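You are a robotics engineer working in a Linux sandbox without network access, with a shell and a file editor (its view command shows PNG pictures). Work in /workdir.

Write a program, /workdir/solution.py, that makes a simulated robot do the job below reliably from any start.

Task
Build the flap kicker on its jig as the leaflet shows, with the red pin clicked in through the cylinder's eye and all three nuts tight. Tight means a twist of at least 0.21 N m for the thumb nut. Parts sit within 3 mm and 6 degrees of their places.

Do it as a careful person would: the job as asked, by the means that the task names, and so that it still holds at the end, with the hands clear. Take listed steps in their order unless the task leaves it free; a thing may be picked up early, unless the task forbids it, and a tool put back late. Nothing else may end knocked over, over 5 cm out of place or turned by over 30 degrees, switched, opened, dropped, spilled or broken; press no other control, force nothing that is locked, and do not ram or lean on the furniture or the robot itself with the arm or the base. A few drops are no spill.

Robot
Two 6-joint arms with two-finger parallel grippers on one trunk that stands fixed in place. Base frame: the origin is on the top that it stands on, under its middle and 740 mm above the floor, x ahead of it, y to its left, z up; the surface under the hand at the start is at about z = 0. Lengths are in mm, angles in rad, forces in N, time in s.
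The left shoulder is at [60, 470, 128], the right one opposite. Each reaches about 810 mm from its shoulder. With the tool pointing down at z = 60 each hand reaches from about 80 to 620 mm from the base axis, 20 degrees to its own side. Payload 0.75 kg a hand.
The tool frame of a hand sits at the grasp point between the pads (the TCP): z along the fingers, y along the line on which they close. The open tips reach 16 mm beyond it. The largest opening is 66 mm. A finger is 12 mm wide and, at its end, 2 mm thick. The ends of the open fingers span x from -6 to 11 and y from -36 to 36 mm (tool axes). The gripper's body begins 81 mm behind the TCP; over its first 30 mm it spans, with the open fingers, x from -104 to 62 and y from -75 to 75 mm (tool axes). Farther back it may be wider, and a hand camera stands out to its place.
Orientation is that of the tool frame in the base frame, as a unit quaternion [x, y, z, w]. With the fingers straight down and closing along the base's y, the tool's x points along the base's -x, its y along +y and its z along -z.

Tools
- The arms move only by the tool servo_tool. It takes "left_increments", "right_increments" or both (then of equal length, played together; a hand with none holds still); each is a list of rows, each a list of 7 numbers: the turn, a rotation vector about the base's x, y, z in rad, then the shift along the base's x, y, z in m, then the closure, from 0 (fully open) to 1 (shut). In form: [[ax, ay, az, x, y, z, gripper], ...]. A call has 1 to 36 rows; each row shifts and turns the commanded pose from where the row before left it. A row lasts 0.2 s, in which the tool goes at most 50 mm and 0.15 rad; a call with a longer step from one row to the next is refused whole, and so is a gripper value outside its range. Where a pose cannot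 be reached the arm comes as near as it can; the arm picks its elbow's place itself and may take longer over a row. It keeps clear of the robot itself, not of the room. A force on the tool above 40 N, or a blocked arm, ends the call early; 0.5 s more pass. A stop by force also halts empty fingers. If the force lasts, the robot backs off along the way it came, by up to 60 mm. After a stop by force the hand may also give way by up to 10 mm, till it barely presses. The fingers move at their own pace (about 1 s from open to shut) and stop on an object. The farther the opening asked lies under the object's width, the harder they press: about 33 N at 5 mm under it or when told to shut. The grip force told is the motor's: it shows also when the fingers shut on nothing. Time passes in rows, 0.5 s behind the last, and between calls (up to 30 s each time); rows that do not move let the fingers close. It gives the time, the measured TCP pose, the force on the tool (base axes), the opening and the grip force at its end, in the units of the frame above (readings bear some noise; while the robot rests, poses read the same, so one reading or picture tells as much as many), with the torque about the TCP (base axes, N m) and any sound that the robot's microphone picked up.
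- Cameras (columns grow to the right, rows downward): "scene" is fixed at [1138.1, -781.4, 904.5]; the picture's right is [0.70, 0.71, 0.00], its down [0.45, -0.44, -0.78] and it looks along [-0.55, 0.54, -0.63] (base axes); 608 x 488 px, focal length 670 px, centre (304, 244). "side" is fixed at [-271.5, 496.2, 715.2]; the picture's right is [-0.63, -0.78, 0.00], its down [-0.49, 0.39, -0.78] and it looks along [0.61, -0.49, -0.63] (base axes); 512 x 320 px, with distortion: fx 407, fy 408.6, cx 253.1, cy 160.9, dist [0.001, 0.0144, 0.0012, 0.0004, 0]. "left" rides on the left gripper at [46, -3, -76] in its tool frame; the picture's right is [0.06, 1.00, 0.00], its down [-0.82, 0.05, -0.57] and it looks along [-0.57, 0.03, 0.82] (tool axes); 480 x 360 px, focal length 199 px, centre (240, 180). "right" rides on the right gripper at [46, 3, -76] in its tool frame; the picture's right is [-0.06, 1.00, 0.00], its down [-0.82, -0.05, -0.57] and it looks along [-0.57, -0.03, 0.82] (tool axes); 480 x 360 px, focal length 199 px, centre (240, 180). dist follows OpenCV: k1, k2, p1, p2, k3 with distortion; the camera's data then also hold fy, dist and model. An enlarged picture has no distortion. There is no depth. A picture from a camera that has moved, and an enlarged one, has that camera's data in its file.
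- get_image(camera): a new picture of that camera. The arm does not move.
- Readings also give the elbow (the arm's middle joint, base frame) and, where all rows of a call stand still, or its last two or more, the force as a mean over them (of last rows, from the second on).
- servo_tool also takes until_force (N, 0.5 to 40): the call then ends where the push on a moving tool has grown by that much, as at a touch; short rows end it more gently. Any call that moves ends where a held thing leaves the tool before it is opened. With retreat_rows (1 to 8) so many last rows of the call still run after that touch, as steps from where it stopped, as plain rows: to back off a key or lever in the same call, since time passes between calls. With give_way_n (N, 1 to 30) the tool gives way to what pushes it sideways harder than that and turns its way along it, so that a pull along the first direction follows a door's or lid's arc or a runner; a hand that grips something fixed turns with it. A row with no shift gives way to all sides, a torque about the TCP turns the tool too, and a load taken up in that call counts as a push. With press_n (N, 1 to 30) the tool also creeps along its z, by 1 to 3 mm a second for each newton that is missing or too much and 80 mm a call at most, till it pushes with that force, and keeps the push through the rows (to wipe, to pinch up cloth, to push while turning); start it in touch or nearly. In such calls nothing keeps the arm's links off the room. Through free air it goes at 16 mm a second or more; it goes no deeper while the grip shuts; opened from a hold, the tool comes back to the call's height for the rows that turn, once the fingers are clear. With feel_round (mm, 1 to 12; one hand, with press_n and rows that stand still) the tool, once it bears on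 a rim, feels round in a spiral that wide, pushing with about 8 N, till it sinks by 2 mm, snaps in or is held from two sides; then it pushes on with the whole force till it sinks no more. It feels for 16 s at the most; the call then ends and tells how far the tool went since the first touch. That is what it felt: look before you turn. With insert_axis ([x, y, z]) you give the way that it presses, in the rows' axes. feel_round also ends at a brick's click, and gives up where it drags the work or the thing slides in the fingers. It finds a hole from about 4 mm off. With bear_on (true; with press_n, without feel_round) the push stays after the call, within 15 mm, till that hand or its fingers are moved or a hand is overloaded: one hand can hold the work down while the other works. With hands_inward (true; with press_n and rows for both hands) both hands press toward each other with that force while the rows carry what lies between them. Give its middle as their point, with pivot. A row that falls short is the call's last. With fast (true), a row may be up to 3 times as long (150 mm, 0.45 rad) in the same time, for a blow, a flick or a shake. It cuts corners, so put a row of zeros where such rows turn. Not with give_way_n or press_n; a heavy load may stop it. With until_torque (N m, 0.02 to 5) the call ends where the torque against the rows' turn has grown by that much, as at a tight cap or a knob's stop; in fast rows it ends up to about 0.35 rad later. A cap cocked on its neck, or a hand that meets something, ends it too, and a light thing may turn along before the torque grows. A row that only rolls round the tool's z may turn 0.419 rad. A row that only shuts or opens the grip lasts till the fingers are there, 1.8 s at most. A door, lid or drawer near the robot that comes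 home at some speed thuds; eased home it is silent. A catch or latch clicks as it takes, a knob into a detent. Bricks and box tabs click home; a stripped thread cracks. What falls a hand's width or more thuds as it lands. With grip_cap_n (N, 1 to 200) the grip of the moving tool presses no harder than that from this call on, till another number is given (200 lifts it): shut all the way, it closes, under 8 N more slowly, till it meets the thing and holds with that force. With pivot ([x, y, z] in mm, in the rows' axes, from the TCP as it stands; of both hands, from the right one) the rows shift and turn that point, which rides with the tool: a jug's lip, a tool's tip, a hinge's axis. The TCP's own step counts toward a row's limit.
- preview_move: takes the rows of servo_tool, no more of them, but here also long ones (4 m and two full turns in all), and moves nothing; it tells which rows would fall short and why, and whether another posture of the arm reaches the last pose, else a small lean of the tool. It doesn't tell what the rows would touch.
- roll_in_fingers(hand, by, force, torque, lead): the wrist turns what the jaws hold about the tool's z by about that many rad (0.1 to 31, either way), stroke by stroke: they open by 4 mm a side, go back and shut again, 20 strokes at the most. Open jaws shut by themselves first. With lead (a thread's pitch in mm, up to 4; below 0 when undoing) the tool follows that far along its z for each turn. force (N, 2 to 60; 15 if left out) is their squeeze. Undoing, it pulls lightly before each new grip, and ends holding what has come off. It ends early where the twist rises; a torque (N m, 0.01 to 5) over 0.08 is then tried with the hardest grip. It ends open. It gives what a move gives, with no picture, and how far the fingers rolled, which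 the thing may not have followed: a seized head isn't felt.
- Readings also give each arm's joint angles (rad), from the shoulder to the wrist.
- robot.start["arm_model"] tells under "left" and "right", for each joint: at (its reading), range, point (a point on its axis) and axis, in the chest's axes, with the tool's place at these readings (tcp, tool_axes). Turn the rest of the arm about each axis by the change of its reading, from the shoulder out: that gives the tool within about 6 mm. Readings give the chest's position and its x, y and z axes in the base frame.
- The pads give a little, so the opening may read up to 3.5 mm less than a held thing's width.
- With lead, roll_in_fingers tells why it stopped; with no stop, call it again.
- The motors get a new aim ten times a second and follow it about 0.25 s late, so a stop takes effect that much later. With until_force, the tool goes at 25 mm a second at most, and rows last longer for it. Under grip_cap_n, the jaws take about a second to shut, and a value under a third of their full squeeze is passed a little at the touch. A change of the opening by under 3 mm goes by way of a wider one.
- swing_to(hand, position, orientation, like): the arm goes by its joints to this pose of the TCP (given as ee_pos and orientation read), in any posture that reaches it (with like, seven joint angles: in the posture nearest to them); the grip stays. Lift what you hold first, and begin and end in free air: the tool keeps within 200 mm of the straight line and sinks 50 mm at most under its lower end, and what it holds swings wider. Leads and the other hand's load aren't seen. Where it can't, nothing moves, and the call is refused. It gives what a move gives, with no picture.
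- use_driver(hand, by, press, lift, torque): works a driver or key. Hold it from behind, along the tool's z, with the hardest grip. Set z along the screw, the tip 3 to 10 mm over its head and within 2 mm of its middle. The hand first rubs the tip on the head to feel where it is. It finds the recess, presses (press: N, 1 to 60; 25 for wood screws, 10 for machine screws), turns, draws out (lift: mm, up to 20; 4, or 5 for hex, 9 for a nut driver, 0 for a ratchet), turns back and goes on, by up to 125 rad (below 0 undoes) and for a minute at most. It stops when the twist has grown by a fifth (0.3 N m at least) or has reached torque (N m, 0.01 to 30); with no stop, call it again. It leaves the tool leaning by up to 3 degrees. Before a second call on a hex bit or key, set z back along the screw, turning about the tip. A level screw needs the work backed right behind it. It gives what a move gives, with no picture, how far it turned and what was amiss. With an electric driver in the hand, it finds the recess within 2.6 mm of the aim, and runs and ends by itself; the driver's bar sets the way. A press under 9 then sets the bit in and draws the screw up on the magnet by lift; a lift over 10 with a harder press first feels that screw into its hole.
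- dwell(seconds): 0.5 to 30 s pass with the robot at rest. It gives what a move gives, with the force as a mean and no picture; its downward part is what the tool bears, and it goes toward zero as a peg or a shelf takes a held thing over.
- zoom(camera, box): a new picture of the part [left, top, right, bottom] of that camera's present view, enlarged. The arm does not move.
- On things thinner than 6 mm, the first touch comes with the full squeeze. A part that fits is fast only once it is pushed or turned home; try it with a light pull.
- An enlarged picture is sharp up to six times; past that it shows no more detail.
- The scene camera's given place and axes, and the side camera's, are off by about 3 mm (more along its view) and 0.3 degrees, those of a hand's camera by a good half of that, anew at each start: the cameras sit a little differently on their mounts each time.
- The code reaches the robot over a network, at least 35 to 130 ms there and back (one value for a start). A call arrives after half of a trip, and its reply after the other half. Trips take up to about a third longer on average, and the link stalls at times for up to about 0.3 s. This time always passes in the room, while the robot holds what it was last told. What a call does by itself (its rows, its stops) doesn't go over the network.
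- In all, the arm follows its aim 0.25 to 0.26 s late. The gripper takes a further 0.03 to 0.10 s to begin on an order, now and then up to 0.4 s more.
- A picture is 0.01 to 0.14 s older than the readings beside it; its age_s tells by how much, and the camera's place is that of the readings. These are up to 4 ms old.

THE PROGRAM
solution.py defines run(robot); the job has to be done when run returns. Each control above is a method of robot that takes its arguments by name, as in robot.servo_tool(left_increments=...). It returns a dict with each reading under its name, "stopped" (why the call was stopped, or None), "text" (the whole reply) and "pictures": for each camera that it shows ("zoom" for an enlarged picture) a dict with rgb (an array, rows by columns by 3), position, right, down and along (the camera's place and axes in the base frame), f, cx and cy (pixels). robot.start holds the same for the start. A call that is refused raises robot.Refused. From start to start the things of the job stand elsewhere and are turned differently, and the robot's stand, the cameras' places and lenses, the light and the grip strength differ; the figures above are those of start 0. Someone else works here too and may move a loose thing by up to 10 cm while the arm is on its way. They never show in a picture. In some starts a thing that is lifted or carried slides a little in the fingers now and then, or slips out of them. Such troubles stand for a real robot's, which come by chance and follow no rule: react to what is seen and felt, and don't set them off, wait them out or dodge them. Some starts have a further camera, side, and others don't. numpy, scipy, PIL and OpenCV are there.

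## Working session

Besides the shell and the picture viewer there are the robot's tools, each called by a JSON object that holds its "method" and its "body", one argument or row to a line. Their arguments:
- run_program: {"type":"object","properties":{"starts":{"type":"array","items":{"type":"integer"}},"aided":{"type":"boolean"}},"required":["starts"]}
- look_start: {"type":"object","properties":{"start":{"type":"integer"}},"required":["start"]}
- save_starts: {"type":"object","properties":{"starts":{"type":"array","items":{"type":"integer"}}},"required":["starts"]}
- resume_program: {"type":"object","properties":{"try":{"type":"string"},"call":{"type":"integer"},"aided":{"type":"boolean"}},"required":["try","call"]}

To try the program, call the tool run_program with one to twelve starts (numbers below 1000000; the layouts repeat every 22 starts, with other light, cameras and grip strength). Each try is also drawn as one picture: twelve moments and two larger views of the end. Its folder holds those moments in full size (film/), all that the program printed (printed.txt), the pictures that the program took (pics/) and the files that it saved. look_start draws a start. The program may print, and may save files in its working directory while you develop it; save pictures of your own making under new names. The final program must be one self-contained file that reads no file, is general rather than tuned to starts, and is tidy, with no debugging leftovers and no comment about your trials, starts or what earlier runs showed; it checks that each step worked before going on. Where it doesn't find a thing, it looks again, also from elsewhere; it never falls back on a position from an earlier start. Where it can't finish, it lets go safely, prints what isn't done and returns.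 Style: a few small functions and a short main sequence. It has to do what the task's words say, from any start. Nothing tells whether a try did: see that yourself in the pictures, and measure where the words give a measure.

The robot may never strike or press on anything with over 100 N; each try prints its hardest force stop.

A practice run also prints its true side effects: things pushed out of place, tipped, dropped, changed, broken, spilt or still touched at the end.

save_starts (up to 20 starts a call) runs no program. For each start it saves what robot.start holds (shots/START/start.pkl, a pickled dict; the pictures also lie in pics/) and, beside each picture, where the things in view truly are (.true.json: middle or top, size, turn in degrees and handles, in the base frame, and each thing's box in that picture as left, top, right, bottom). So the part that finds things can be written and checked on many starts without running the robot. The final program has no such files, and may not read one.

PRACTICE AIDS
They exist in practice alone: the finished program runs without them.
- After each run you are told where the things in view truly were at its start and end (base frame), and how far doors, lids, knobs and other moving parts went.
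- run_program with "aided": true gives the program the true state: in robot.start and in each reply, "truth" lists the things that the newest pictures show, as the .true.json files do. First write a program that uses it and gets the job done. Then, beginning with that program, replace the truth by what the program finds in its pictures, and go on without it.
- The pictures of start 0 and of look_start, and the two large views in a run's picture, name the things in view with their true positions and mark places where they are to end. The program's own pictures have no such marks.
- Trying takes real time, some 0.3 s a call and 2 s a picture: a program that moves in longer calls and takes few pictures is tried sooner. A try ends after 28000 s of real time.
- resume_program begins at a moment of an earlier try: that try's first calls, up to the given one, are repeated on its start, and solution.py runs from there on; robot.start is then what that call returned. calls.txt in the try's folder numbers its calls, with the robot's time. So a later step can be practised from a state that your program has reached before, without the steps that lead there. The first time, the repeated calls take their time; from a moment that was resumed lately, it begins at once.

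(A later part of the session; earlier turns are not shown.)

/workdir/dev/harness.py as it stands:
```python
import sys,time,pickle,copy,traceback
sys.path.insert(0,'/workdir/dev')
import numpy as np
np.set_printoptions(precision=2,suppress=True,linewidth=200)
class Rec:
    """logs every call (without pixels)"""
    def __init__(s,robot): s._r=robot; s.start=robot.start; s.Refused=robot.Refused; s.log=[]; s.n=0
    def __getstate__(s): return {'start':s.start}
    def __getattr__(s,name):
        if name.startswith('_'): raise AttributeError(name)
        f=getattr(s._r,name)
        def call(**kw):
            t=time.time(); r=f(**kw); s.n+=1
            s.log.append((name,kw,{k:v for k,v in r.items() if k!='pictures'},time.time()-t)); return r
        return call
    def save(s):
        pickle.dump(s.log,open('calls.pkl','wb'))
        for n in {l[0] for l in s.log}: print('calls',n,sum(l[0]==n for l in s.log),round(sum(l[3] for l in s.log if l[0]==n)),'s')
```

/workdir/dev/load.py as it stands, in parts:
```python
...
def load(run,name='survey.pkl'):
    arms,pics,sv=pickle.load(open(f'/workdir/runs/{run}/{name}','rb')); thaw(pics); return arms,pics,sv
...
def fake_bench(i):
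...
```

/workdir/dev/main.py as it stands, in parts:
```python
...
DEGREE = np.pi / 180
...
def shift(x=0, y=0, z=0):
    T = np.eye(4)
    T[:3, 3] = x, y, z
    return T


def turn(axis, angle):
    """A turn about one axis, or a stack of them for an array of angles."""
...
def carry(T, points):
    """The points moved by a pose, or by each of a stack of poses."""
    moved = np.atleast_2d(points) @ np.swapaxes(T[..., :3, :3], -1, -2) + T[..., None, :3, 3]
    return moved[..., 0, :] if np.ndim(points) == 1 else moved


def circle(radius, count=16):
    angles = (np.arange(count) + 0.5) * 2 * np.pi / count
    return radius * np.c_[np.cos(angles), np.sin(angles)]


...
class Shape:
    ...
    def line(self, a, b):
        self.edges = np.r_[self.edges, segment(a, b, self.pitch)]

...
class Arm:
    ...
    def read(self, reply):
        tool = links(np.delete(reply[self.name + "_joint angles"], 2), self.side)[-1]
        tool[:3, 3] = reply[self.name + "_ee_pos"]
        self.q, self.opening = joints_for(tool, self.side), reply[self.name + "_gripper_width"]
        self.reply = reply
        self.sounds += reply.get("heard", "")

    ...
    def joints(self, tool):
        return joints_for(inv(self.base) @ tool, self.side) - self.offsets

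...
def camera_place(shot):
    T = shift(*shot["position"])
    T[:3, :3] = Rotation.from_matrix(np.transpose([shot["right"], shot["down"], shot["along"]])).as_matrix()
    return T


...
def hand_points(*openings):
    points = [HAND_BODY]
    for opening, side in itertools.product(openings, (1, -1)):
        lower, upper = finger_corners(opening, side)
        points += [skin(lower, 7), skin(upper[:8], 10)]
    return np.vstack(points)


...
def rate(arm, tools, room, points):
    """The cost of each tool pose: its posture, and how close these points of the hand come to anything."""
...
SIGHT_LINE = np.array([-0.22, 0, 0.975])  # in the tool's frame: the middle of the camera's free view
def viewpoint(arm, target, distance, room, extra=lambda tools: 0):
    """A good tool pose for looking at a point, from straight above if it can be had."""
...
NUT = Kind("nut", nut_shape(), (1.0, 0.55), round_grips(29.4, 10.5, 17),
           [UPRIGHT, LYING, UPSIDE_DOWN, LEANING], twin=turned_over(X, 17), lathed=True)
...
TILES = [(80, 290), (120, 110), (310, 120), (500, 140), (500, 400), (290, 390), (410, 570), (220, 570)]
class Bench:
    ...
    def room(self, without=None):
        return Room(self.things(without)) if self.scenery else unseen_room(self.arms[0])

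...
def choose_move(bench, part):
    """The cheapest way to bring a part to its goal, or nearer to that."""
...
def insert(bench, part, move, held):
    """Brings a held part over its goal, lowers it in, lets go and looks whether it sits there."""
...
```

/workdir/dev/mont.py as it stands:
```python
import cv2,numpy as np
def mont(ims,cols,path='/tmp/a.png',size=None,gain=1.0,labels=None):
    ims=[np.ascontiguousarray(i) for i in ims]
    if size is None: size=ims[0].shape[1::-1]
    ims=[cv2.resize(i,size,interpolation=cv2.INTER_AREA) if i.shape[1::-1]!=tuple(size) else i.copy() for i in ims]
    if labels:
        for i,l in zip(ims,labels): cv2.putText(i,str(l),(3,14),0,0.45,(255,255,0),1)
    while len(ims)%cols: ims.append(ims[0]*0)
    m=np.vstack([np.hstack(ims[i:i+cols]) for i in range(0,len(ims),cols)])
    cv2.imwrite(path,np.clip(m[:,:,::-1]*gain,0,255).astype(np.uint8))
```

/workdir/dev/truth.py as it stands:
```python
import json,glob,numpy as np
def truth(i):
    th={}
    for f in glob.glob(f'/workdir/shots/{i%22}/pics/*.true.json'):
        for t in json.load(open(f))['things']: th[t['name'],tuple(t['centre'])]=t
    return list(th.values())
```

```bash
cd /workdir; cmp solution.py dev/v041.py && echo same; ls runs/042_start87/film; awk '$2>380 && $2<800 {printf "%s:%s:%s ", $1,$2,substr($4,1,2)}' runs/042_start87/calls.txt
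```

```text
same
00_0s.png
01_95s.png
02_222s.png
03_432s.png
04_820s.png
05_1120s.png
06_1381s.png
07_1885s.png
08_2568s.png
09_3154s.png
10_3681s.png
11_4188s.png
224:381.1:se 225:381.2:zo 226:382.7:se 227:384.3:se 228:385.5:se 229:386.9:se 230:388.5:se 231:393.4:se 232:393.5:zo 233:393.7:zo 234:394.6:se 235:395.6:se 236:396.6:se 237:397.8:se 238:398.6:se 239:403.0:se 240:404.0:se 241:405.0:se 242:406.0:se 243:407.0:se 244:407.1:zo 245:408.6:se 246:410.4:se 247:411.7:se 248:411.9:zo 249:416.3:se 250:416.4:zo 251:417.9:se 252:419.5:se 253:420.9:se 254:422.3:se 255:423.9:se 256:431.8:se 257:433.0:se 258:433.1:zo 259:433.3:zo 260:434.2:se 261:435.2:se 262:436.2:se 263:437.4:se 264:438.6:se 265:439.8:se 266:440.8:se 267:441.8:se 268:443.2:se 269:445.0:se 270:446.6:se 271:446.7:zo 272:451.0:se 273:451.9:sw 274:456.4:se 275:456.6:zo 276:458.6:se 277:459.6:se 278:461.1:se 279:462.3:se 280:463.5:se 281:464.5:se 282:465.5:se 283:466.5:se 284:467.5:se 285:468.5:se 286:469.5:se 287:470.5:se 288:471.5:se 289:472.5:se 290:474.7:se 291:476.7:se 292:476.8:zo 293:481.4:se 294:482.2:sw 295:486.4:se 296:486.6:zo 297:488.0:se 298:489.8:se 299:491.2:se 300:492.8:se 301:494.4:se 302:496.7:se 303:498.5:se 304:500.1:se 305:500.9:sw 306:503.8:se 307:503.9:zo 308:505.2:zo 309:505.4:zo 310:508.2:se 311:508.3:zo 312:508.6:zo 313:508.8:zo 314:516.5:se 315:516.6:zo 316:518.1:se 317:519.9:se 318:521.1:se 319:522.7:se 320:524.3:se 321:529.6:se 322:529.7:zo 323:530.8:se 324:532.0:se 325:533.2:se 326:534.6:se 327:536.6:se 328:538.3:se 329:547.5:se 330:547.7:zo 331:549.1:se 332:550.7:se 333:551.9:se 334:553.5:se 335:555.1:se 336:562.4:se 337:564.2:se 338:565.8:se 339:566.6:sw 340:570.5:se 341:570.6:zo 342:571.8:zo 343:572.2:zo 344:572.9:zo 345:573.1:zo 346:573.5:zo 347:573.8:zo 348:574.3:zo 349:574.8:zo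 350:575.2:zo 351:575.5:zo 352:577.4:se 353:577.5:zo 354:578.7:zo 355:579.0:zo 356:579.3:zo 357:579.9:zo 358:580.2:zo 359:580.7:zo 360:581.1:zo 361:581.6:zo 362:581.9:zo 363:582.2:zo 364:582.7:zo 365:585.7:se 366:585.8:zo 367:586.1:zo 368:586.7:zo 369:587.4:zo 370:587.7:zo 371:588.2:zo 372:588.8:zo 373:589.3:zo 374:589.7:zo 375:590.2:zo 376:590.7:zo 377:591.3:zo 378:594.2:se 379:594.3:zo 380:595.6:zo 381:596.0:zo 382:596.5:zo 383:597.0:zo 384:597.5:zo 385:598.1:zo 386:598.7:zo 387:598.9:zo 388:599.3:zo 389:599.8:zo 390:600.1:zo 391:603.5:se 392:604.4:sw 393:607.9:se 394:608.0:zo 395:609.3:zo 396:609.7:zo 397:610.1:zo 398:610.7:zo 399:610.9:zo 400:611.6:zo 401:611.8:zo 402:612.4:zo 403:612.6:zo 404:613.1:zo 405:613.5:zo 406:613.9:zo 407:614.3:zo 408:618.3:se 409:619.2:sw 410:621.7:se 411:621.8:zo 412:622.4:zo 413:623.0:zo 414:623.5:zo 415:623.9:zo 416:624.6:zo 417:625.2:zo 418:625.7:zo 419:626.0:zo 420:626.4:zo 421:626.7:zo 422:627.1:zo 423:630.0:se 424:630.9:sw 425:634.2:se 426:634.2:zo 427:635.5:zo 428:635.8:zo 429:636.1:zo 430:636.6:zo 431:636.8:zo 432:637.2:zo 433:637.4:zo 434:637.9:zo 435:638.3:zo 436:638.7:zo 437:639.4:zo 438:639.8:zo 439:640.1:zo 440:640.4:zo 441:644.1:se 442:645.0:sw 443:646.9:se 444:647.0:zo 445:647.7:zo 446:648.0:zo 447:648.6:zo 448:649.0:zo 449:649.5:zo 450:650.0:zo 451:650.4:zo 452:650.7:zo 453:651.1:zo 454:651.4:zo 455:651.8:zo 456:654.8:se 457:654.9:zo 458:656.0:zo 459:656.6:zo 460:657.3:zo 461:657.9:zo 462:658.4:zo 463:658.8:zo 464:659.2:zo 465:659.8:zo 466:660.2:zo 467:660.8:zo 468:664.0:se 469:664.8:sw 470:667.6:se 471:667.7:zo 472:668.1:zo 473:668.8:zo 474:669.0:zo 475:669.6:zo 476:670.0:zo 477:670.4:zo 478:670.7:zo 479:671.1:zo 480:671.5:zo 481:672.1:zo 482:676.1:se 483:676.1:zo 484:677.2:zo 485:677.8:zo 486:678.5:zo 487:679.0:zo 488:679.5:zo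 489:679.9:zo 490:680.6:zo 491:681.0:zo 492:681.5:zo 493:682.0:zo 494:682.5:zo 495:682.9:zo 496:683.3:zo 497:686.2:se 498:686.3:zo 499:686.6:zo 500:687.3:zo 501:688.1:zo 502:688.6:zo 503:689.3:zo 504:689.6:zo 505:690.1:zo 506:690.5:zo 507:691.0:zo 508:691.6:zo 509:692.5:zo 510:693.4:zo 511:693.9:zo 512:697.6:se 513:697.7:zo 514:698.2:zo 515:698.5:zo 516:699.0:zo 517:699.4:zo 518:699.9:zo 519:700.6:zo 520:701.1:zo 521:701.6:zo 522:701.9:zo 523:702.2:zo 524:705.4:se 525:706.2:sw 526:708.9:se 527:709.0:zo 528:709.6:zo 529:710.0:zo 530:710.8:zo 531:711.2:zo 532:711.5:zo 533:711.9:zo 534:715.4:se 535:715.4:zo 536:715.8:zo 537:716.1:zo 538:716.5:zo 539:716.9:zo 540:717.4:zo 541:717.9:zo 542:718.3:zo 543:718.6:zo 544:718.9:zo 545:719.3:zo 546:721.9:se 547:722.0:zo 548:722.4:zo 549:722.7:zo 550:723.1:zo 551:723.4:zo 552:723.6:zo 553:724.1:zo 554:724.3:zo 555:725.0:zo 556:725.4:zo 557:725.7:zo 558:728.6:se 559:729.4:sw 560:731.9:se 561:732.0:zo 562:732.4:zo 563:732.7:zo 564:733.0:zo 565:733.2:zo 566:733.6:zo 567:733.8:zo 568:734.2:zo 569:734.7:zo 570:735.0:zo 571:738.2:se 572:738.3:zo 573:738.7:zo 574:739.2:zo 575:739.6:zo 576:740.1:zo 577:740.5:zo 578:740.9:zo 579:741.4:zo 580:741.9:zo 581:742.4:zo 582:743.1:zo 583:745.6:se 584:745.7:zo 585:746.0:zo 586:746.6:zo 587:747.0:zo 588:747.4:zo 589:748.7:se 590:750.3:se 591:751.1:sw 592:753.7:se 593:754.5:sw 594:758.2:se 595:758.3:zo 596:759.5:zo 597:759.8:zo 598:760.1:zo 599:760.6:zo 600:761.0:zo 601:761.5:zo 602:761.9:zo 603:762.2:zo 604:762.7:zo 605:763.1:zo 606:763.6:zo 607:765.9:se 608:766.0:zo 609:767.1:zo 610:767.5:zo 611:767.9:zo 612:768.2:zo 613:768.8:zo 614:769.2:zo 615:769.8:zo 616:770.1:zo 617:770.6:zo 618:771.3:zo 619:771.9:zo 620:772.3:zo 621:772.9:zo 622:776.0:se 623:776.1:zo 624:776.5:zo 625:777.1:zo 626:777.7:zo 627:778.1:zo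 628:778.6:zo 629:778.9:zo 630:779.3:zo 631:779.7:zo 632:780.1:zo 633:780.6:zo 634:780.9:zo 635:781.3:zo 636:781.8:zo 637:782.2:zo 638:782.5:zo 639:785.0:se 640:785.1:zo 641:786.4:zo 642:786.7:zo 643:787.1:zo 644:787.5:zo 645:788.0:zo 646:788.2:zo 647:788.5:zo 648:789.1:zo 649:789.8:zo 650:789.9:zo 651:790.5:zo 652:790.6:zo 653:791.1:zo 654:791.6:zo 655:792.0:zo 656:795.2:se 657:795.4:zo 658:795.8:zo 659:796.3:zo 660:797.3:zo 661:797.9:zo 662:798.4:zo 663:798.7:zo 664:799.4:zo 665:799.8:zo 
```

View /workdir/runs/042_start87/film.png

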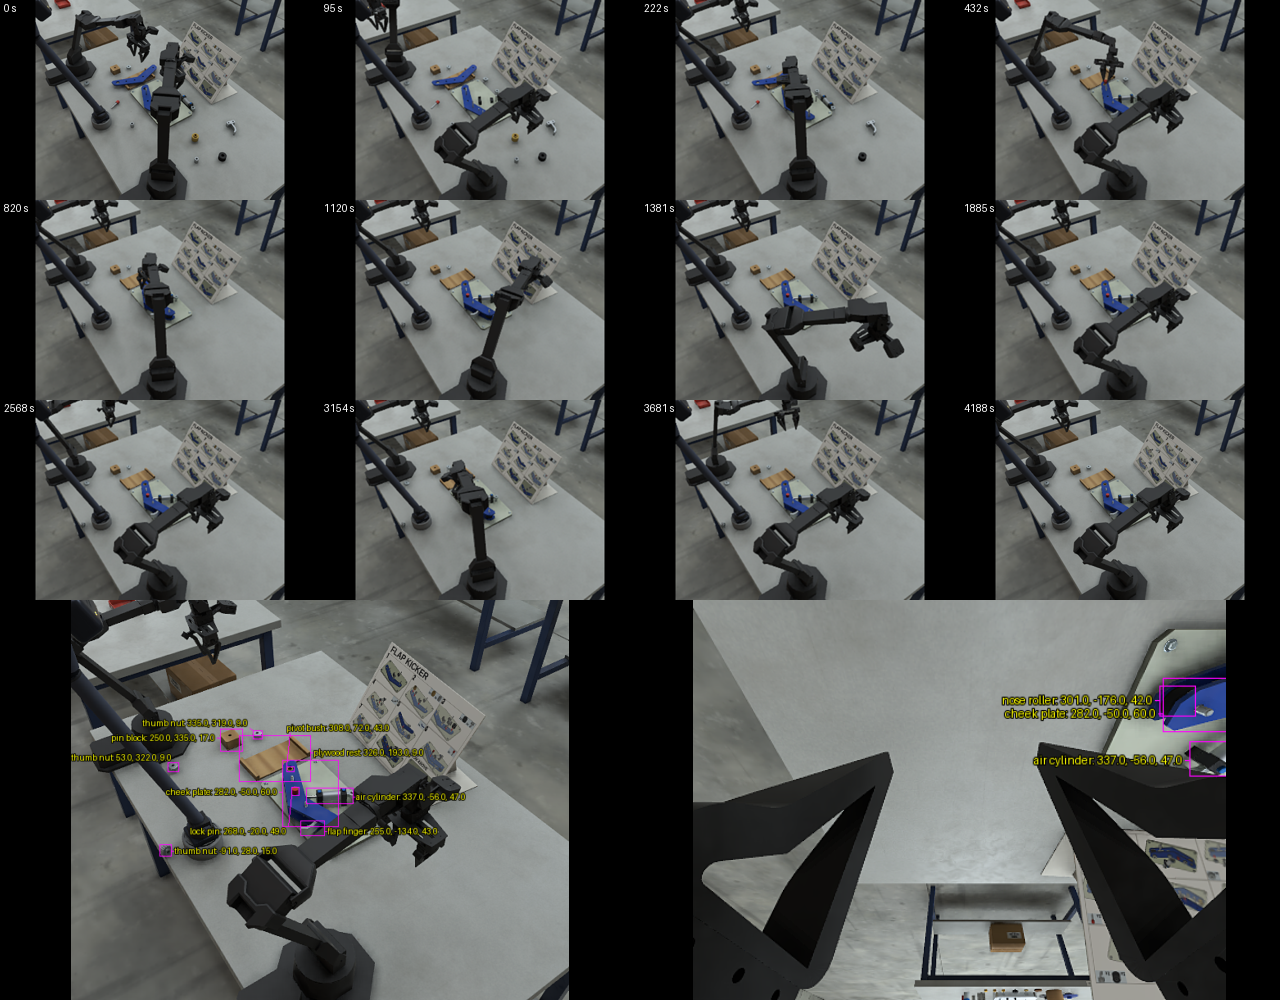

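```bash
cd /workdir; ls runs/042_start87/pics/*.png | xargs -n1 basename | sed -n 68,100p | tr '\n' ' '; echo; grep zoom runs/042_start87/calls.txt | sed -n 64,96p | awk '{printf "%s@%s ", $1,$2}'; echo; cat dev/t_mc.py; cat dev/lab2.py; cat dev/whole.py
```

```text
1039_zoom.png 1040_zoom.png 1041_zoom.png 1043_zoom.png 1044_zoom.png 1045_zoom.png 1046_zoom.png 1048_zoom.png 1049_zoom.png 104_zoom.png 1050_zoom.png 1051_zoom.png 1055_zoom.png 1056_zoom.png 1057_zoom.png 1058_zoom.png 1059_zoom.png 1060_zoom.png 1061_zoom.png 1062_zoom.png 1063_zoom.png 1064_zoom.png 1065_zoom.png 1066_zoom.png 1067_zoom.png 1069_zoom.png 1070_zoom.png 1071_zoom.png 1072_zoom.png 1073_zoom.png 1074_zoom.png 1075_zoom.png 1076_zoom.png 
275@456.6 292@476.8 296@486.6 307@503.9 308@505.2 309@505.4 311@508.3 312@508.6 313@508.8 315@516.6 322@529.7 330@547.7 341@570.6 342@571.8 343@572.2 344@572.9 345@573.1 346@573.5 347@573.8 348@574.3 349@574.8 350@575.2 351@575.5 353@577.5 354@578.7 355@579.0 356@579.3 357@579.9 358@580.2 359@580.7 360@581.1 361@581.6 362@581.9 
exec(open('/workdir/dev/load.py').read())
def tilt(T): return np.arccos(np.clip(-T[2,2],-1,1))*57.3
def case(seed):
    rng=np.random.default_rng(seed); i=int(rng.integers(20)); b=fake_bench(i); k=int(rng.choice([0,1,2,3,4,5,7,8,9,10]))
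    for p in b.parts[:k]: p.pose=p.home; p.fitted=True
    p=b.parts[k]; kind=p.kind; things=b.things(p); c=carry(p.pose,kind.middle); r=int(rng.integers(len(kind.rests)))
    while True:
        T=shift(*(c[:2]+rng.normal(0,45,2)))@turn(Z,rng.uniform(0,7))@kind.rests[r]
        if kind is CYLINDER: T=shift(*(c[:2]+rng.normal(0,20,2)))@turn(Z,np.arctan2(p.pose[1,0],p.pose[0,0])+rng.normal(0,.3)-np.arctan2(kind.rests[r][1,0],kind.rests[r][0,0]))@kind.rests[r]
        P=carry(T,kind.skin)+(0,0,.5)
        if not any(sh.contains(carry(inv(U),P),0.3).any() or kind.shape.contains(carry(inv(T)@U,sh.corners()),0).any() for sh,U in things): break
    p.pose=T; return i,k,r,b,p
if __name__=='__main__':
  for seed in range(int(sys.argv[1]),int(sys.argv[2])):
    i,k,r,b,p=case(seed); t0=time.time(); s=f'{seed} L{i} {p.kind.name.split()[-1]} rest{r} {carry(p.pose,p.kind.middle)[:2].round()} '; ok='LOOP'
    for n in range(5):
        try: arm,grip,pose,place,final=choose_move(b,p)
        except Trouble: ok='FAIL'; break
        s+=f" {arm.name[0].upper()}w{grip.width:.0f}{'*'*(grip.opening-grip.width<8.5)} {tilt(pose@grip.tool):.0f}>{tilt(place@grip.tool):.0f}"
        for a in b.arms: a.parked=a is not arm
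        p.pose=place
        if p.kind is CYLINDER and abs(place[2,2])<.95 and abs(place[2,2])>.5: p.pose=shift(*carry(place,p.kind.middle)[:2])@turn(Z,np.arctan2(place[1,0],place[0,0]))@p.kind.rests[0]
        if final: ok='ok'; break
    print(ok,s,round(time.time()-t0),'s',flush=True)
import sys; sys.path.insert(0,'/workdir/dev')
from spy import *
NAMES={'top plate':'cheek plate','cylinder':'air cylinder','bush':'pivot bush','flap finger':'flap finger','pin':'lock pin','roller':'nose roller','nut':'thumb nut','sleeve':'spacer sleeve'}
WHICH=(3,4,5,6,7,8,9); UPTO=10
def run(robot):
    robot=install(robot)
    rng=np.random.default_rng(int(abs(robot.start['left_ee_pos'][0])*1000+abs(robot.start['right_ee_pos'][1])*77))
    trav=main.travel; dropped=set()
    def drop(arm,tool,room,*load):
        f=sys._getframe(1)
        if f.f_code.co_name=='insert' and S.part in WHICH and S.part not in dropped:
            dropped.add(S.part); T=arm.tool(); q=arm.joints(shift(z=max(0,tool[2,3]-T[2,3]))@T); u=rng.uniform(0.3,1.0)
            mid=arm.tool(q+u*(arm.joints(tool)-q)); mid[2,3]=max(T[2,3],tool[2,3])
            trav(arm,mid,room,*load); L('DROP',S.part,round(u,2),mid[:3,3].round()); arm.grip(66); arm.rise(15); arm.grip(0)
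        return trav(arm,tool,room,*load)
    main.travel=drop
    def fake(bench,part): part.fastened=True
    main.tighten_nut=fake
    def true(bench,part):
        arm=next(a for a in bench.arms if not a.parked); tr=robot.get_image(camera='scene')['truth']; base=bench.arms[0].base
        return [(carry(base,np.array(t['centre'],float)).round(),t['yaw'],t.get('tilt')) for t in tr if t['name']==NAMES[part.kind.name]]
    wrap(main,'search',lambda r,bench,part:L('SEEN',carry(part.pose,part.kind.middle).round(),vec(part.pose)),before=lambda bench,part:L('TRUE',true(bench,part)))
    main.print=lambda *a: L('PRINT',*a) if 'again' in str(a) else print(*a)
    try:
        bench=Bench(robot); main.get_bearings(bench)
        build_upto(bench,UPTO)
    except Exception: print(traceback.format_exc()[-300:])
    finish()
import sys; sys.path.insert(0,'/workdir/dev')
from spy import *
def run(robot):
    robot=install(robot)
    try: main.run(robot)
    except Exception: print(traceback.format_exc()[-500:])
    finish()
```

```bash
cd /workdir; python - <<'E'
import glob,os,re,sys,cv2
sys.path.insert(0,'dev')
from mont import mont
fs=sorted(glob.glob('runs/042_start87/pics/*_zoom.png'),key=lambda f:int(os.path.basename(f).split('_')[0]))
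z=[l.split() for l in open('runs/042_start87/calls.txt') if 'zoom' in l]
m={int(a[0]):f for a,f in zip(z,fs)}
cs=[296,307,311,315,322,330,341,353]
mont([cv2.imread(m[c])[...,::-1] for c in cs],4,size=(400,300),labels=[str(c) for c in cs])
E
cat dev/load.py; cat dev/spy.py
```

```text
import sys; sys.path.insert(0,'/workdir/dev')
from harness import *
import main
from main import *
from mont import mont
from truth import truth
def thaw(pics):
    for p in pics:
        if p.tone is None: p.rgb=p.rgb.astype(np.float32); p.tone=16*np.sqrt(p.rgb)
def load(run,name='survey.pkl'):
    arms,pics,sv=pickle.load(open(f'/workdir/runs/{run}/{name}','rb')); thaw(pics); return arms,pics,sv
def draw(p,items,k=1,blockers=None):
    im=cv2.resize(np.clip(p.rgb,0,255).astype(np.uint8),None,fx=k,fy=k,interpolation=cv2.INTER_CUBIC)
    for n,(shape,T) in enumerate(items):
        e=shape.seen_from(carry(inv(T),p.place[:3,3])); P=carry(T,e[:,:3]); P=P[p.shows(P,[(p.gripper,p.tool)] if blockers is None else blockers)]
        for u in p.project(P)[0]: cv2.circle(im,(int((u[0]*k-.5)*16),int((u[1]*k-.5)*16)),10,[(255,0,0),(0,255,0),(255,255,0),(255,0,255)][n%4],-1,cv2.LINE_AA,4)
    return im
def mosaic(v,z):
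    sums=np.zeros(v.xy.shape[:2]+(6,),np.float32)
    for p,f in v.pictures: v.merge(p,f,z,sums)
    m=sums/(sums[...,5:]+1e-4)
    return np.clip(m[::-1,::-1,2:5]*140,0,255).astype(np.uint8),np.clip(np.hypot(m[::-1,::-1,0],m[::-1,::-1,1])*255,0,255).astype(np.uint8)
def replay(run,hand):
    """list of (k, aims(n+1,6), q_before, q_after, reply)"""
    side=1 if hand=='left' else -1
    L=pickle.load(open(f'/workdir/runs/{run}/calls.pkl','rb')); cmd=None; out=[]; q=None
    for k,(n,kw,r,t) in enumerate(L):
        q0=q
        if hand+'_joint angles' in r:
            T=links(np.delete(r[hand+'_joint angles'],2),side)[-1]; T[:3,3]=r[hand+'_ee_pos']; q=joints_for(T,side)
        if n=='swing_to' and kw['hand']==hand:
            cmd=shift(*kw['position']); cmd[:3,:3]=Rotation.from_quat(kw['orientation']).as_matrix()
        if n=='servo_tool' and hand+'_increments' in kw and cmd is not None:
            A=[joints_for(cmd,side)]
            for row in kw[hand+'_increments']:
                cmd[:3,:3]=Rotation.from_rotvec(row[:3]).as_matrix()@cmd[:3,:3]; cmd[:3,3]+=np.array(row[3:6])*1000; A.append(joints_for(cmd,side))
            out.append((k,np.array(A),q0,q,r))
    return out
def jig0(i):
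    i%=22
    return np.array((255,-50) if i in(0,2,4,7,8,9,13,14,15,17,21) else (255,50) if i in (3,6,10,11,12,19) else (205,-100) if i in (1,5,16) else (255,-150))
NAMES={'cheek plate':'top plate','air cylinder':'cylinder','pivot bush':'bush','flap finger':'flap finger','lock pin':'pin','nose roller':'roller','thumb nut':'nut','spacer sleeve':'sleeve'}
def true_pose(t,i):
    c=np.array(t['centre'],float); c[:2]-=jig0(i); n=t['name']; T=shift(c[0],c[1],0)@turn(Z,t['yaw']*DEGREE)
    if n=='cheek plate': return T@turn(Z,np.pi/2)@shift(-27,0,18)
    if n=='air cylinder': return T@shift(-76.25)
    if n=='flap finger': return T@shift(0,28.4)
    if n=='lock pin': return T@turn(Z,PINYAW)@shift(15)@PIN.rests[0]
    if n=='leaflet': return T@turn(Z,np.pi/2)@shift(-96)
    return T
PINYAW=-np.pi/2
class FakeArm(Arm):
    def __init__(s,name,i):
        s.name,s.side=name,1 if name=='left' else -1; s.base=shift(*-jig0(i)); s.offsets=np.zeros(6); s.q=PARKED.copy(); s.parked=True; s.shunned=[]; s.opening=66; s.closure=0
        s.mount=shift(46,-3*s.side,-76); s.mount[:3,:3]=Rotation.from_matrix(np.transpose([[0.06*s.side,1,0],[-.82,.05*s.side,-.57],[-.57,.03*s.side,.82]])).as_matrix()
def fake_bench(i):
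    b=Bench.__new__(Bench); b.arms=[FakeArm('right',i),FakeArm('left',i)]; b.parts=leaflet_steps(); b.scenery=[]
    for t in truth(i):
        T=true_pose(t,i)
        if t['name']=='leaflet': b.scenery.append((leaflet_shape(),T))
        elif t['name']=='pin block': b.scenery.append((block_shape(),T))
        elif t['name'] in NAMES:
            p=next(p for p in b.parts if p.kind.name==NAMES[t['name']] and p.pose is None); p.pose=T
            if p.kind is PLATE: b.scenery.append((REST,T))
    return b
class Still:
    """stand-in arm + picture from a saved look"""
    def __init__(s,l): s.l=l; s.q=l['q']; s.opening=l['opening']; s.name=l['arm']; s.mount=inv(l['tool'])@l['place']
    def tool(s,q=None): return s.l['tool']
    def picture(s):
        l=s.l; return Picture(s,dict(f=l['f'],cx=l['centre'][0],cy=l['centre'][1],rgb=l['rgb']))
def looks(*runs):
    for r in runs:
        for l in pickle.load(open(f'/workdir/runs/{r}/looks.pkl','rb')): l['run']=r; yield l
def vec(T): v=to_vector(T); return f'rot {(v[:3]/DEGREE).round(1)} xyz {v[3:].round(1)}'.replace('  ',' ')
class NoBench:
    def things(s,p=None): return [(JIG,shift())]
def survey_of(run):
    """bench (calibrated arms, nothing known) and the survey pictures of a run"""
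    import spy,glob,json
    from PIL import Image
    d=f'/workdir/runs/{run}'; b=spy.restore(None,d+'/ck0.pkl'); n=pickle.load(open(d+'/ck0.pkl','rb'))['n']
    C=pickle.load(open(d+'/calls.pkl','rb'))[:n]; files=sorted(glob.glob(d+'/pics/*_zoom.png'),key=lambda f:int(f.split('/')[-1].split('_')[0])); k=0; shots={'right':[],'left':[]}
    for name,kw,r,t in C:
        if name=='zoom':
            arm=b.arms[kw['camera']=='left']; j=json.load(open(files[k][:-3]+'json')); j['rgb']=np.array(Image.open(files[k]))[...,:3]; k+=1
            arm.read(last[arm.name]); shots[arm.name].append(Picture(arm,j))
        elif name in('servo_tool','swing_to'):
            last=locals().get('last',{}); last[kw['hand'] if 'hand' in kw else 'left' if 'left_increments' in kw else 'right']=r
    m=len(TILES) if int(run[:3])>32 else 5
    b.scenery=[]
    for p in b.parts: p.pose=None
    return b,shots['right'][-m:]+shots['left'][-m:]
"""dev instrumentation: detailed log into log.txt, overlays into v/, checkpoints into ck/"""
import sys,os; sys.path.insert(0,'/workdir/dev')
from harness import *
import main
from main import *
S=type('S',(),{})()
def L(*a): print(f'[{S.robot.n} t{S.t:.0f}]',*a,file=S.f,flush=True)
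def vec(T): v=to_vector(T); return f'rot {(v[:3]/DEGREE).round(2)} xyz {v[3:].round(2)}'
def overlay(p,shape,T,blockers):
    im=np.clip(p.rgb,0,255).astype(np.uint8).copy()
    e=shape.seen_from(carry(inv(T),p.place[:3,3])); P=carry(T,e[:,:3]); P=P[p.shows(P,blockers)]
    for u in p.project(P)[0]: cv2.circle(im,(int((u[0]-.5)*16),int((u[1]-.5)*16)),9,(255,255,0),-1,cv2.LINE_AA,4)
    return im
def wrap(obj,name,after=None,before=None):
    f=getattr(obj,name)
    def g(*a,**k):
        if before: before(*a,**k)
        r=f(*a,**k)
        if after: after(r,*a,**k)
        return r
    setattr(obj,name,g)
def install(robot,base=0):
    robot=Rec(robot); robot.n=base; S.robot=robot; S.t=0; S.f=open('log.txt','w'); S.pics=[]; S.looks=[]
    def a_look(r,p,shape,T,spread,about,others,*a,**k):
        who=sys._getframe(2).f_code.co_name; arm=p.arm; S.k=getattr(S,'k',0)+1
        L(who,f'found {r[1]:.2f}',vec(inv(about)@r[0]@inv(T)@about))
        cv2.imwrite(f'v{robot.n:04d}_{who}{"2" if S.looks and S.looks[-1]["n"]==robot.n else ""}.jpg',overlay(p,shape,r[0],[(p.gripper,p.tool),*others])[...,::-1],[1,92])
        keep(p,who,T=T,out=r,about=about,spread=spread)
    def keep(p,who,**k):
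        arm=p.arm; S.looks.append(dict(n=robot.n,who=who,rgb=np.clip(p.rgb,0,255).round().astype(np.uint8),q=p.q,arm=arm.name,opening=arm.opening,f=p.f,centre=p.centre,place=p.place,tool=p.tool,part=getattr(S,'part',None),**k))
    wrap(main,'refine',a_look)
    wrap(main,'find_around',lambda r,*a:L('FIND',None if r[1] is None else (round(float(r[0]),2),r[1][:3,3].round(),r[1][2,:3].round(2))))
    def a_snap(p,*a):
        if sys._getframe(2).f_code.co_name=='find_around':
            keep(p,'find'); cv2.imwrite(f'v{robot.n:04d}_find.jpg',np.clip(p.rgb,0,255).astype(np.uint8)[...,::-1])
    wrap(main,'snap',a_snap)
    def a_search(r,view,shape,*a):
        if sys._getframe(2).f_code.co_name in('find_around','<listcomp>') and r[0]>0.7: L('  guess %.2f'%r[0],r[1][:3,3].round(),r[1][2,:3].round(1))
    wrap(main,'guesses_in',lambda r,*a:L('  guesses',[round(float(s),2) for s,T in r]))
    wrap(main,'see_seated',lambda r,b,a,p:L('SEATED',p.fitted,None if p.pose is None else round((p.pose-p.home)[2,3],1)))
    wrap(main,'twist',lambda r,arm,*a,**k:sys._getframe(2).f_code.co_name=='tighten_nut' and L('  TW',arm.reply[arm.name+'_ft_torque'][2],arm.opening))
    def a_read(r,arm,reply):
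        S.t=reply['t']
        extra={k:v for k,v in reply.items() if not k.startswith(('left_','right_','chest','pictures','text','truth','arm_model','stops so far')) and k!='t' and v is not None and 'joints allow' not in k}
        if extra: L('reply',extra)
    wrap(Arm,'read',a_read)
    def a_glide(r,arm,tool,*a,**k): L(' ',sys._getframe(2).f_code.co_name,'glide miss',arm.miss(tool).round(1),'z',round(arm.tool()[2,3],1),'F',np.round(arm.reply[arm.name+'_contact_force']))
    wrap(Arm,'glide',a_glide)
    wrap(Arm,'wiggle',lambda r,arm: L('  WIGGLE',arm.miss(arm.tool(arm.wanted)).round(1)))
    wrap(Arm,'grip',lambda r,arm,o,move=True: move and L('  grip',o,'->',arm.opening,arm.reply[arm.name+'_grasp_force']))
    def tilt(T): return round(np.arccos(np.clip(-T[2,2],-1,1))/DEGREE)
    wrap(main,'choose_move',lambda m,b,p: L('MOVE',p.kind.name,m.arm.name,'w',m.grip.width,'tilt',tilt(m.pose@m.grip.tool),tilt(m.place@m.grip.tool),m.pose[:3,3].round(),m.place[:3,3].round(),m.final))
    def b_fit(bench,part):
        S.part=bench.parts.index(part)
        if part.tries<=1: checkpoint(bench,S.part)
    wrap(main,'do_step',before=b_fit)
    ti=Trouble.__init__
    def init(s,*a): ti(s,*a); L('TROUBLE',*a)
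    Trouble.__init__=init
    return robot
def checkpoint(bench,k):
    rs=[a.robot for a in bench.arms]
    for a in bench.arms: a.robot=None; a.reply={k:v for k,v in a.reply.items() if k!='pictures'}
    pickle.dump(dict(arms=bench.arms,scenery=bench.scenery,parts=[(p.pose,p.fitted,p.fastened) for p in bench.parts],n=S.robot.n,start={'pictures':{h:{k:v for k,v in d.items() if k!='rgb'} for h,d in S.robot.start['pictures'].items()}}),open(f'ck{k}.pkl','wb'))
    for a,r in zip(bench.arms,rs): a.robot=r
    L('CHECKPOINT',k)
def restore(robot,path):
    d=pickle.load(open(path,'rb')); b=Bench.__new__(Bench); b.arms,b.scenery,b.parts=d['arms'],d['scenery'],leaflet_steps()
    for p,(T,f,*r) in zip(b.parts,d['parts']): p.pose,p.fitted,p.fastened=T,f,p.fastened or (r or [f])[0]
    b.scenery=[(REST if len(sh.solids)==3 and not len(sh.edges) else sh,T) for sh,T in b.scenery]
    if robot is not None:
        robot.n=d['n']; robot.start=dict(robot.start,**d['start'])
    for a in b.arms: a.robot=robot; a.took=None; a.shunned=[]; a.sounds=getattr(a,'sounds','')
    return b
def finish():
    pickle.dump(S.robot.log,open('calls.pkl','wb')); pickle.dump(S.looks,open('looks.pkl','wb')); print('calls',S.robot.n,'t',S.t)
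def build_upto(bench,n,most=10):
    while part := next((p for p in bench.parts[:n] if not p.done), None):
        if part.tries==most: print('GIVE UP',part.kind.name); return
        if part.tries==0:
            for arm in bench.arms: arm.shunned=[]
        part.tries+=1; main.do_step(bench,part)
```

View /tmp/a.png

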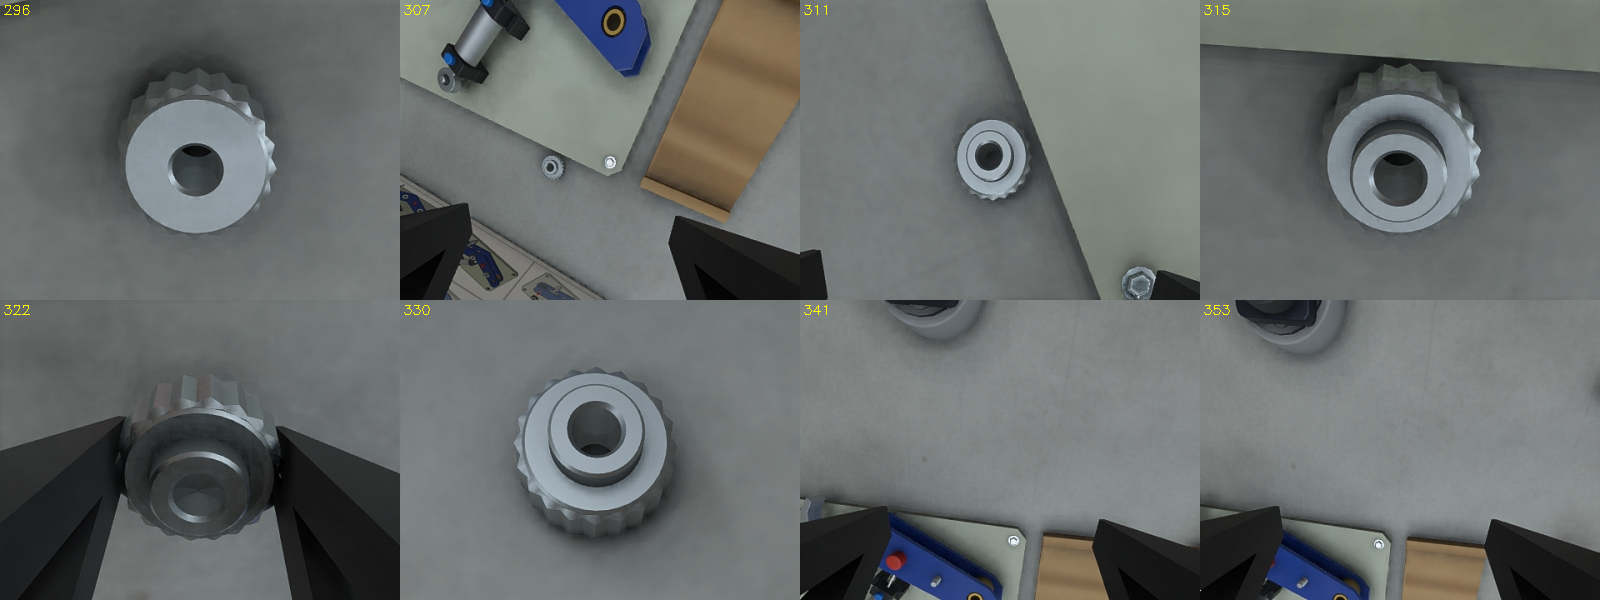

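```bash
cd /workdir; cat > dev/t_cov2.py <<'E'
exec(open('/workdir/dev/load.py').read())
import json
j=json.load(open('start0/pics/000_scene.json')); im=cv2.imread('start0/pics/000_scene.png')
print({k:j[k] for k in j if k!='rgb'})
P=camera_place(j); xy=np.stack(np.meshgrid(np.arange(900,-300,-2.),np.arange(900,-900,-2.),indexing='ij'),-1)
pts=np.concatenate([xy,np.zeros(xy.shape[:2]+(1,))],-1); s=carry(inv(P),pts.reshape(-1,3)).reshape(pts.shape)
px=(s[...,:2]/s[...,2:]*j['f']+(j['cx'],j['cy'])).astype(np.float32)
top=cv2.remap(im,px[...,0],px[...,1],cv2.INTER_LINEAR)
to=lambda x,y:(int((900-y)/2),int((900-x)/2))
for x in range(-200,901,100): cv2.line(top,to(x,900),to(x,-900),(0,200,200),1); cv2.putText(top,str(x),to(x,890),0,.4,(0,0,255))
for y in range(-800,801,200): cv2.line(top,to(900,y),to(-300,y),(0,200,200),1); cv2.putText(top,str(y),to(870,y),0,.4,(0,0,255))
for x,y in TILES:
    for sd in (1,-1): cv2.circle(top,to(x,y*sd),85,(0,255,0),1)
cv2.imwrite('/tmp/a.png',top)
E
OMP_NUM_THREADS=1 python dev/t_cov2.py
```

```text
{'position': [1138.1, -781.4, 904.5], 'right': [0.7013, 0.7128, 0.0], 'down': [0.4501, -0.4429, -0.7754], 'along': [-0.5527, 0.5438, -0.6315], 'f': 670.4, 'cx': 304.0, 'cy': 244.0, 'age_s': 0.031}
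```

View /tmp/a.png

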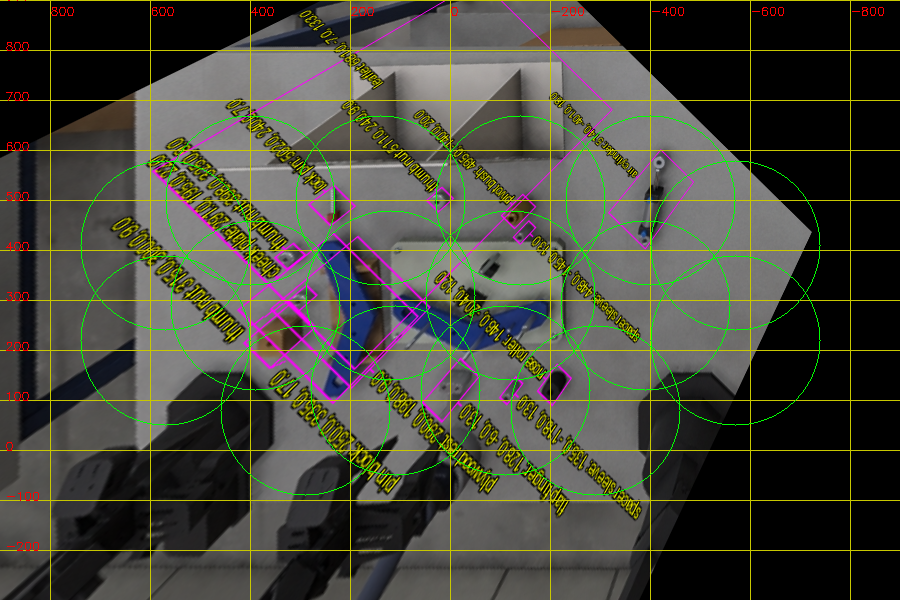

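```bash
cd /workdir; cp -r src dev/old/src_041; python - <<'E'
exec(open('/workdir/dev/ed.py').read())
print(open('/workdir/dev/ed.py').read())
E
cat > dev/t_rear.py <<'E'
exec(open('/workdir/dev/load.py').read())
def tilt(T): return np.arccos(np.clip(-T[2,2],-1,1))*57.3
i=int(sys.argv[1]); b=fake_bench(i)
for p in b.parts[:8]: p.pose=p.home; p.fitted=True
base=b.arms[0].base; room=b.room()
for x,y in [(-10,130),(620,300),(590,560)]:
    for sd in (1,-1):
        arm=b.arms[sd>0]; place=carry(base,(x,y*sd,0))
        for d in (392,210):
            try:
                T=viewpoint(arm,place,d,room); s=T[:3,:3]@SIGHT_LINE; print((x,y*sd),d,'slant %.0f'%(np.arccos(-s[2])*57.3),arm.joints(T).round(2),'cost %.1f'%rate(arm,T[None],room,hand_points(66))[0])
            except Trouble as t: print((x,y*sd),d,t)
p=b.parts[8]
for xy in [(-91,28),(-90,100),(-80,-200),(-70,0),(-30,70),(680,450),(650,-560)]:
  for r,yaw in ((1,19),(1,100),(0,0)):
    p.pose=base@shift(*xy)@turn(Z,yaw*DEGREE)@NUT.rests[r]; s=f'{xy} rest{r} '; ok='LOOP'; t0=time.time()
    try:
        arm,grip,pose,place,final=choose_move(b,p); ok='ok'
        s+=f" {arm.name[0].upper()}w{grip.width:.0f} {tilt(pose@grip.tool):.0f}>{tilt(place@grip.tool):.0f} final {final} q {arm.joints(pose@grip.tool).round(2)}"
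    except Trouble: ok='FAIL'
    print(ok,s,round(time.time()-t0),'s',flush=True)
E
OMP_NUM_THREADS=1 python dev/t_rear.py 0
```

```text
def sub(p,a,b):
    p='/workdir/src/'+p; s=open(p).read(); assert s.count(a)==1,(p,a,s.count(a)); open(p,'w').write(s.replace(a,b))
def cut(p,a,b,new):
    p='/workdir/src/'+p; s=open(p).read(); i=s.index(a); j=s.index(b,i) if b else len(s); open(p,'w').write(s[:i]+new+s[j:])

(-10, 130) 392 slant 10 [ 1.48 -0.14  1.5   0.25  1.8   0.77] cost 0.2
(-10, 130) 210 slant 10 [1.54 0.06 1.87 0.25 1.29 0.43] cost 0.1
(-10, -130) 392 slant 10 [ 1.48 -0.14  1.5   0.25  1.8   0.77] cost 0.2
(-10, -130) 210 slant 10 [1.54 0.06 1.87 0.25 1.29 0.43] cost 0.1
(620, 300) 392 slant 24 [ 0.43  0.25  1.08 -0.22  1.54 -0.91] cost 0.2
(620, 300) 210 slant 10 [0.19 0.64 0.98 0.19 1.36 1.49] cost 0.4
(620, -300) 392 slant 24 [ 0.43  0.25  1.08 -0.22  1.54 -0.91] cost 0.2
(620, -300) 210 slant 10 [0.19 0.64 0.98 0.19 1.36 1.49] cost 0.4
(590, 560) 392 slant 20 [-0.44  0.2   1.15  0.35  1.62  0.94] cost 0.2
(590, 560) 210 slant 10 [-0.32  0.58  1.09  0.24  1.43  0.98] cost 0.2
(590, -560) 392 slant 20 [-0.44  0.2   1.15  0.35  1.62  0.94] cost 0.2
(590, -560) 210 slant 10 [-0.32  0.58  1.09  0.24  1.43  0.98] cost 0.2
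ok (-91, 28) rest1  Lw29 15>15 final False q [ 1.99  0.64  1.32 -0.19  1.36 -0.76] 3 s
ok (-91, 28) rest1  Lw29 40>50 final True q [ 2.08  0.32  2.06 -1.18  0.46  1.7 ] 1 s
ok (-91, 28) rest0  Lw29 10>10 final True q [ 1.98  0.54  1.51 -0.19  1.13 -1.33] 0 s
ok (-90, 100) rest1  Lw29 29>65 final True q [ 1.85  0.14  2.24  0.63  0.37 -1.56] 1 s
ok (-90, 100) rest1  Lw29 30>60 final True q [ 2.13  0.17  2.21 -0.78  0.49  1.38] 1 s
ok (-90, 100) rest0  Lw29 5>5 final True q [ 1.97  0.29  1.91 -0.04  0.86  0.43] 0 s
ok (-80, -200) rest1  Rw29 40>50 final True q [ 1.62  0.21  2.23  0.78  1.08 -2.37] 1 s
ok (-80, -200) rest1  Lw29 45>45 final True q [ 1.88  0.89  1.04 -0.64  0.58  0.91] 1 s
ok (-80, -200) rest0  Rw29 5>5 final True q [ 2.05  0.03  2.29  0.01  0.73 -0.05] 0 s
ok (-70, 0) rest1  Lw29 20>20 final False q [ 1.96  0.76  1.13 -0.26  1.49 -0.8 ] 3 s
ok (-70, 0) rest1  Rw17 45>0 final False q [ 2.13  0.77  1.26 -0.72  1.49  2.16] 2 s
ok (-70, 0) rest0  Lw29 25>25 final True q [ 1.99  0.79  1.1  -0.34  1.53 -0.83] 0 s
ok (-30, 70) rest1  Lw29 30>5 final False q [ 2.01  0.22  2.12 -0.78  0.62 -0.16] 2 s
ok (-30, 70) rest1  Lw29 40>50 final True q [ 1.97  0.16  2.32 -1.44  0.36  1.89] 1 s
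ok (-30, 70) rest0  Lw29 20>20 final True q [ 1.96  0.29  1.97 -0.46  0.8  -1.66] 0 s
ok (680, 450) rest1  Lw29 15>15 final False q [ 0.06  0.92  0.79 -0.11  1.19  0.42] 2 s
ok (680, 450) rest1  Lw29 42>50 final True q [-0.19  0.95  0.91  0.78  1.17  1.18] 1 s
ok (680, 450) rest0  Lw29 15>15 final True q [ 0.04  0.91  0.83 -0.01  1.14  0.04] 0 s
ok (650, -560) rest1  Rw29 10>10 final False q [-0.18  0.89  0.84  0.09  1.26 -0.53] 2 s
ok (650, -560) rest1  Rw29 40>50 final True q [ 0.07  0.95  0.88 -0.72  1.31  1.66] 1 s
ok (650, -560) rest0  Rw29 10>10 final True q [-0.14  0.88  0.88 -0.02  1.21  0.12] 0 s
```

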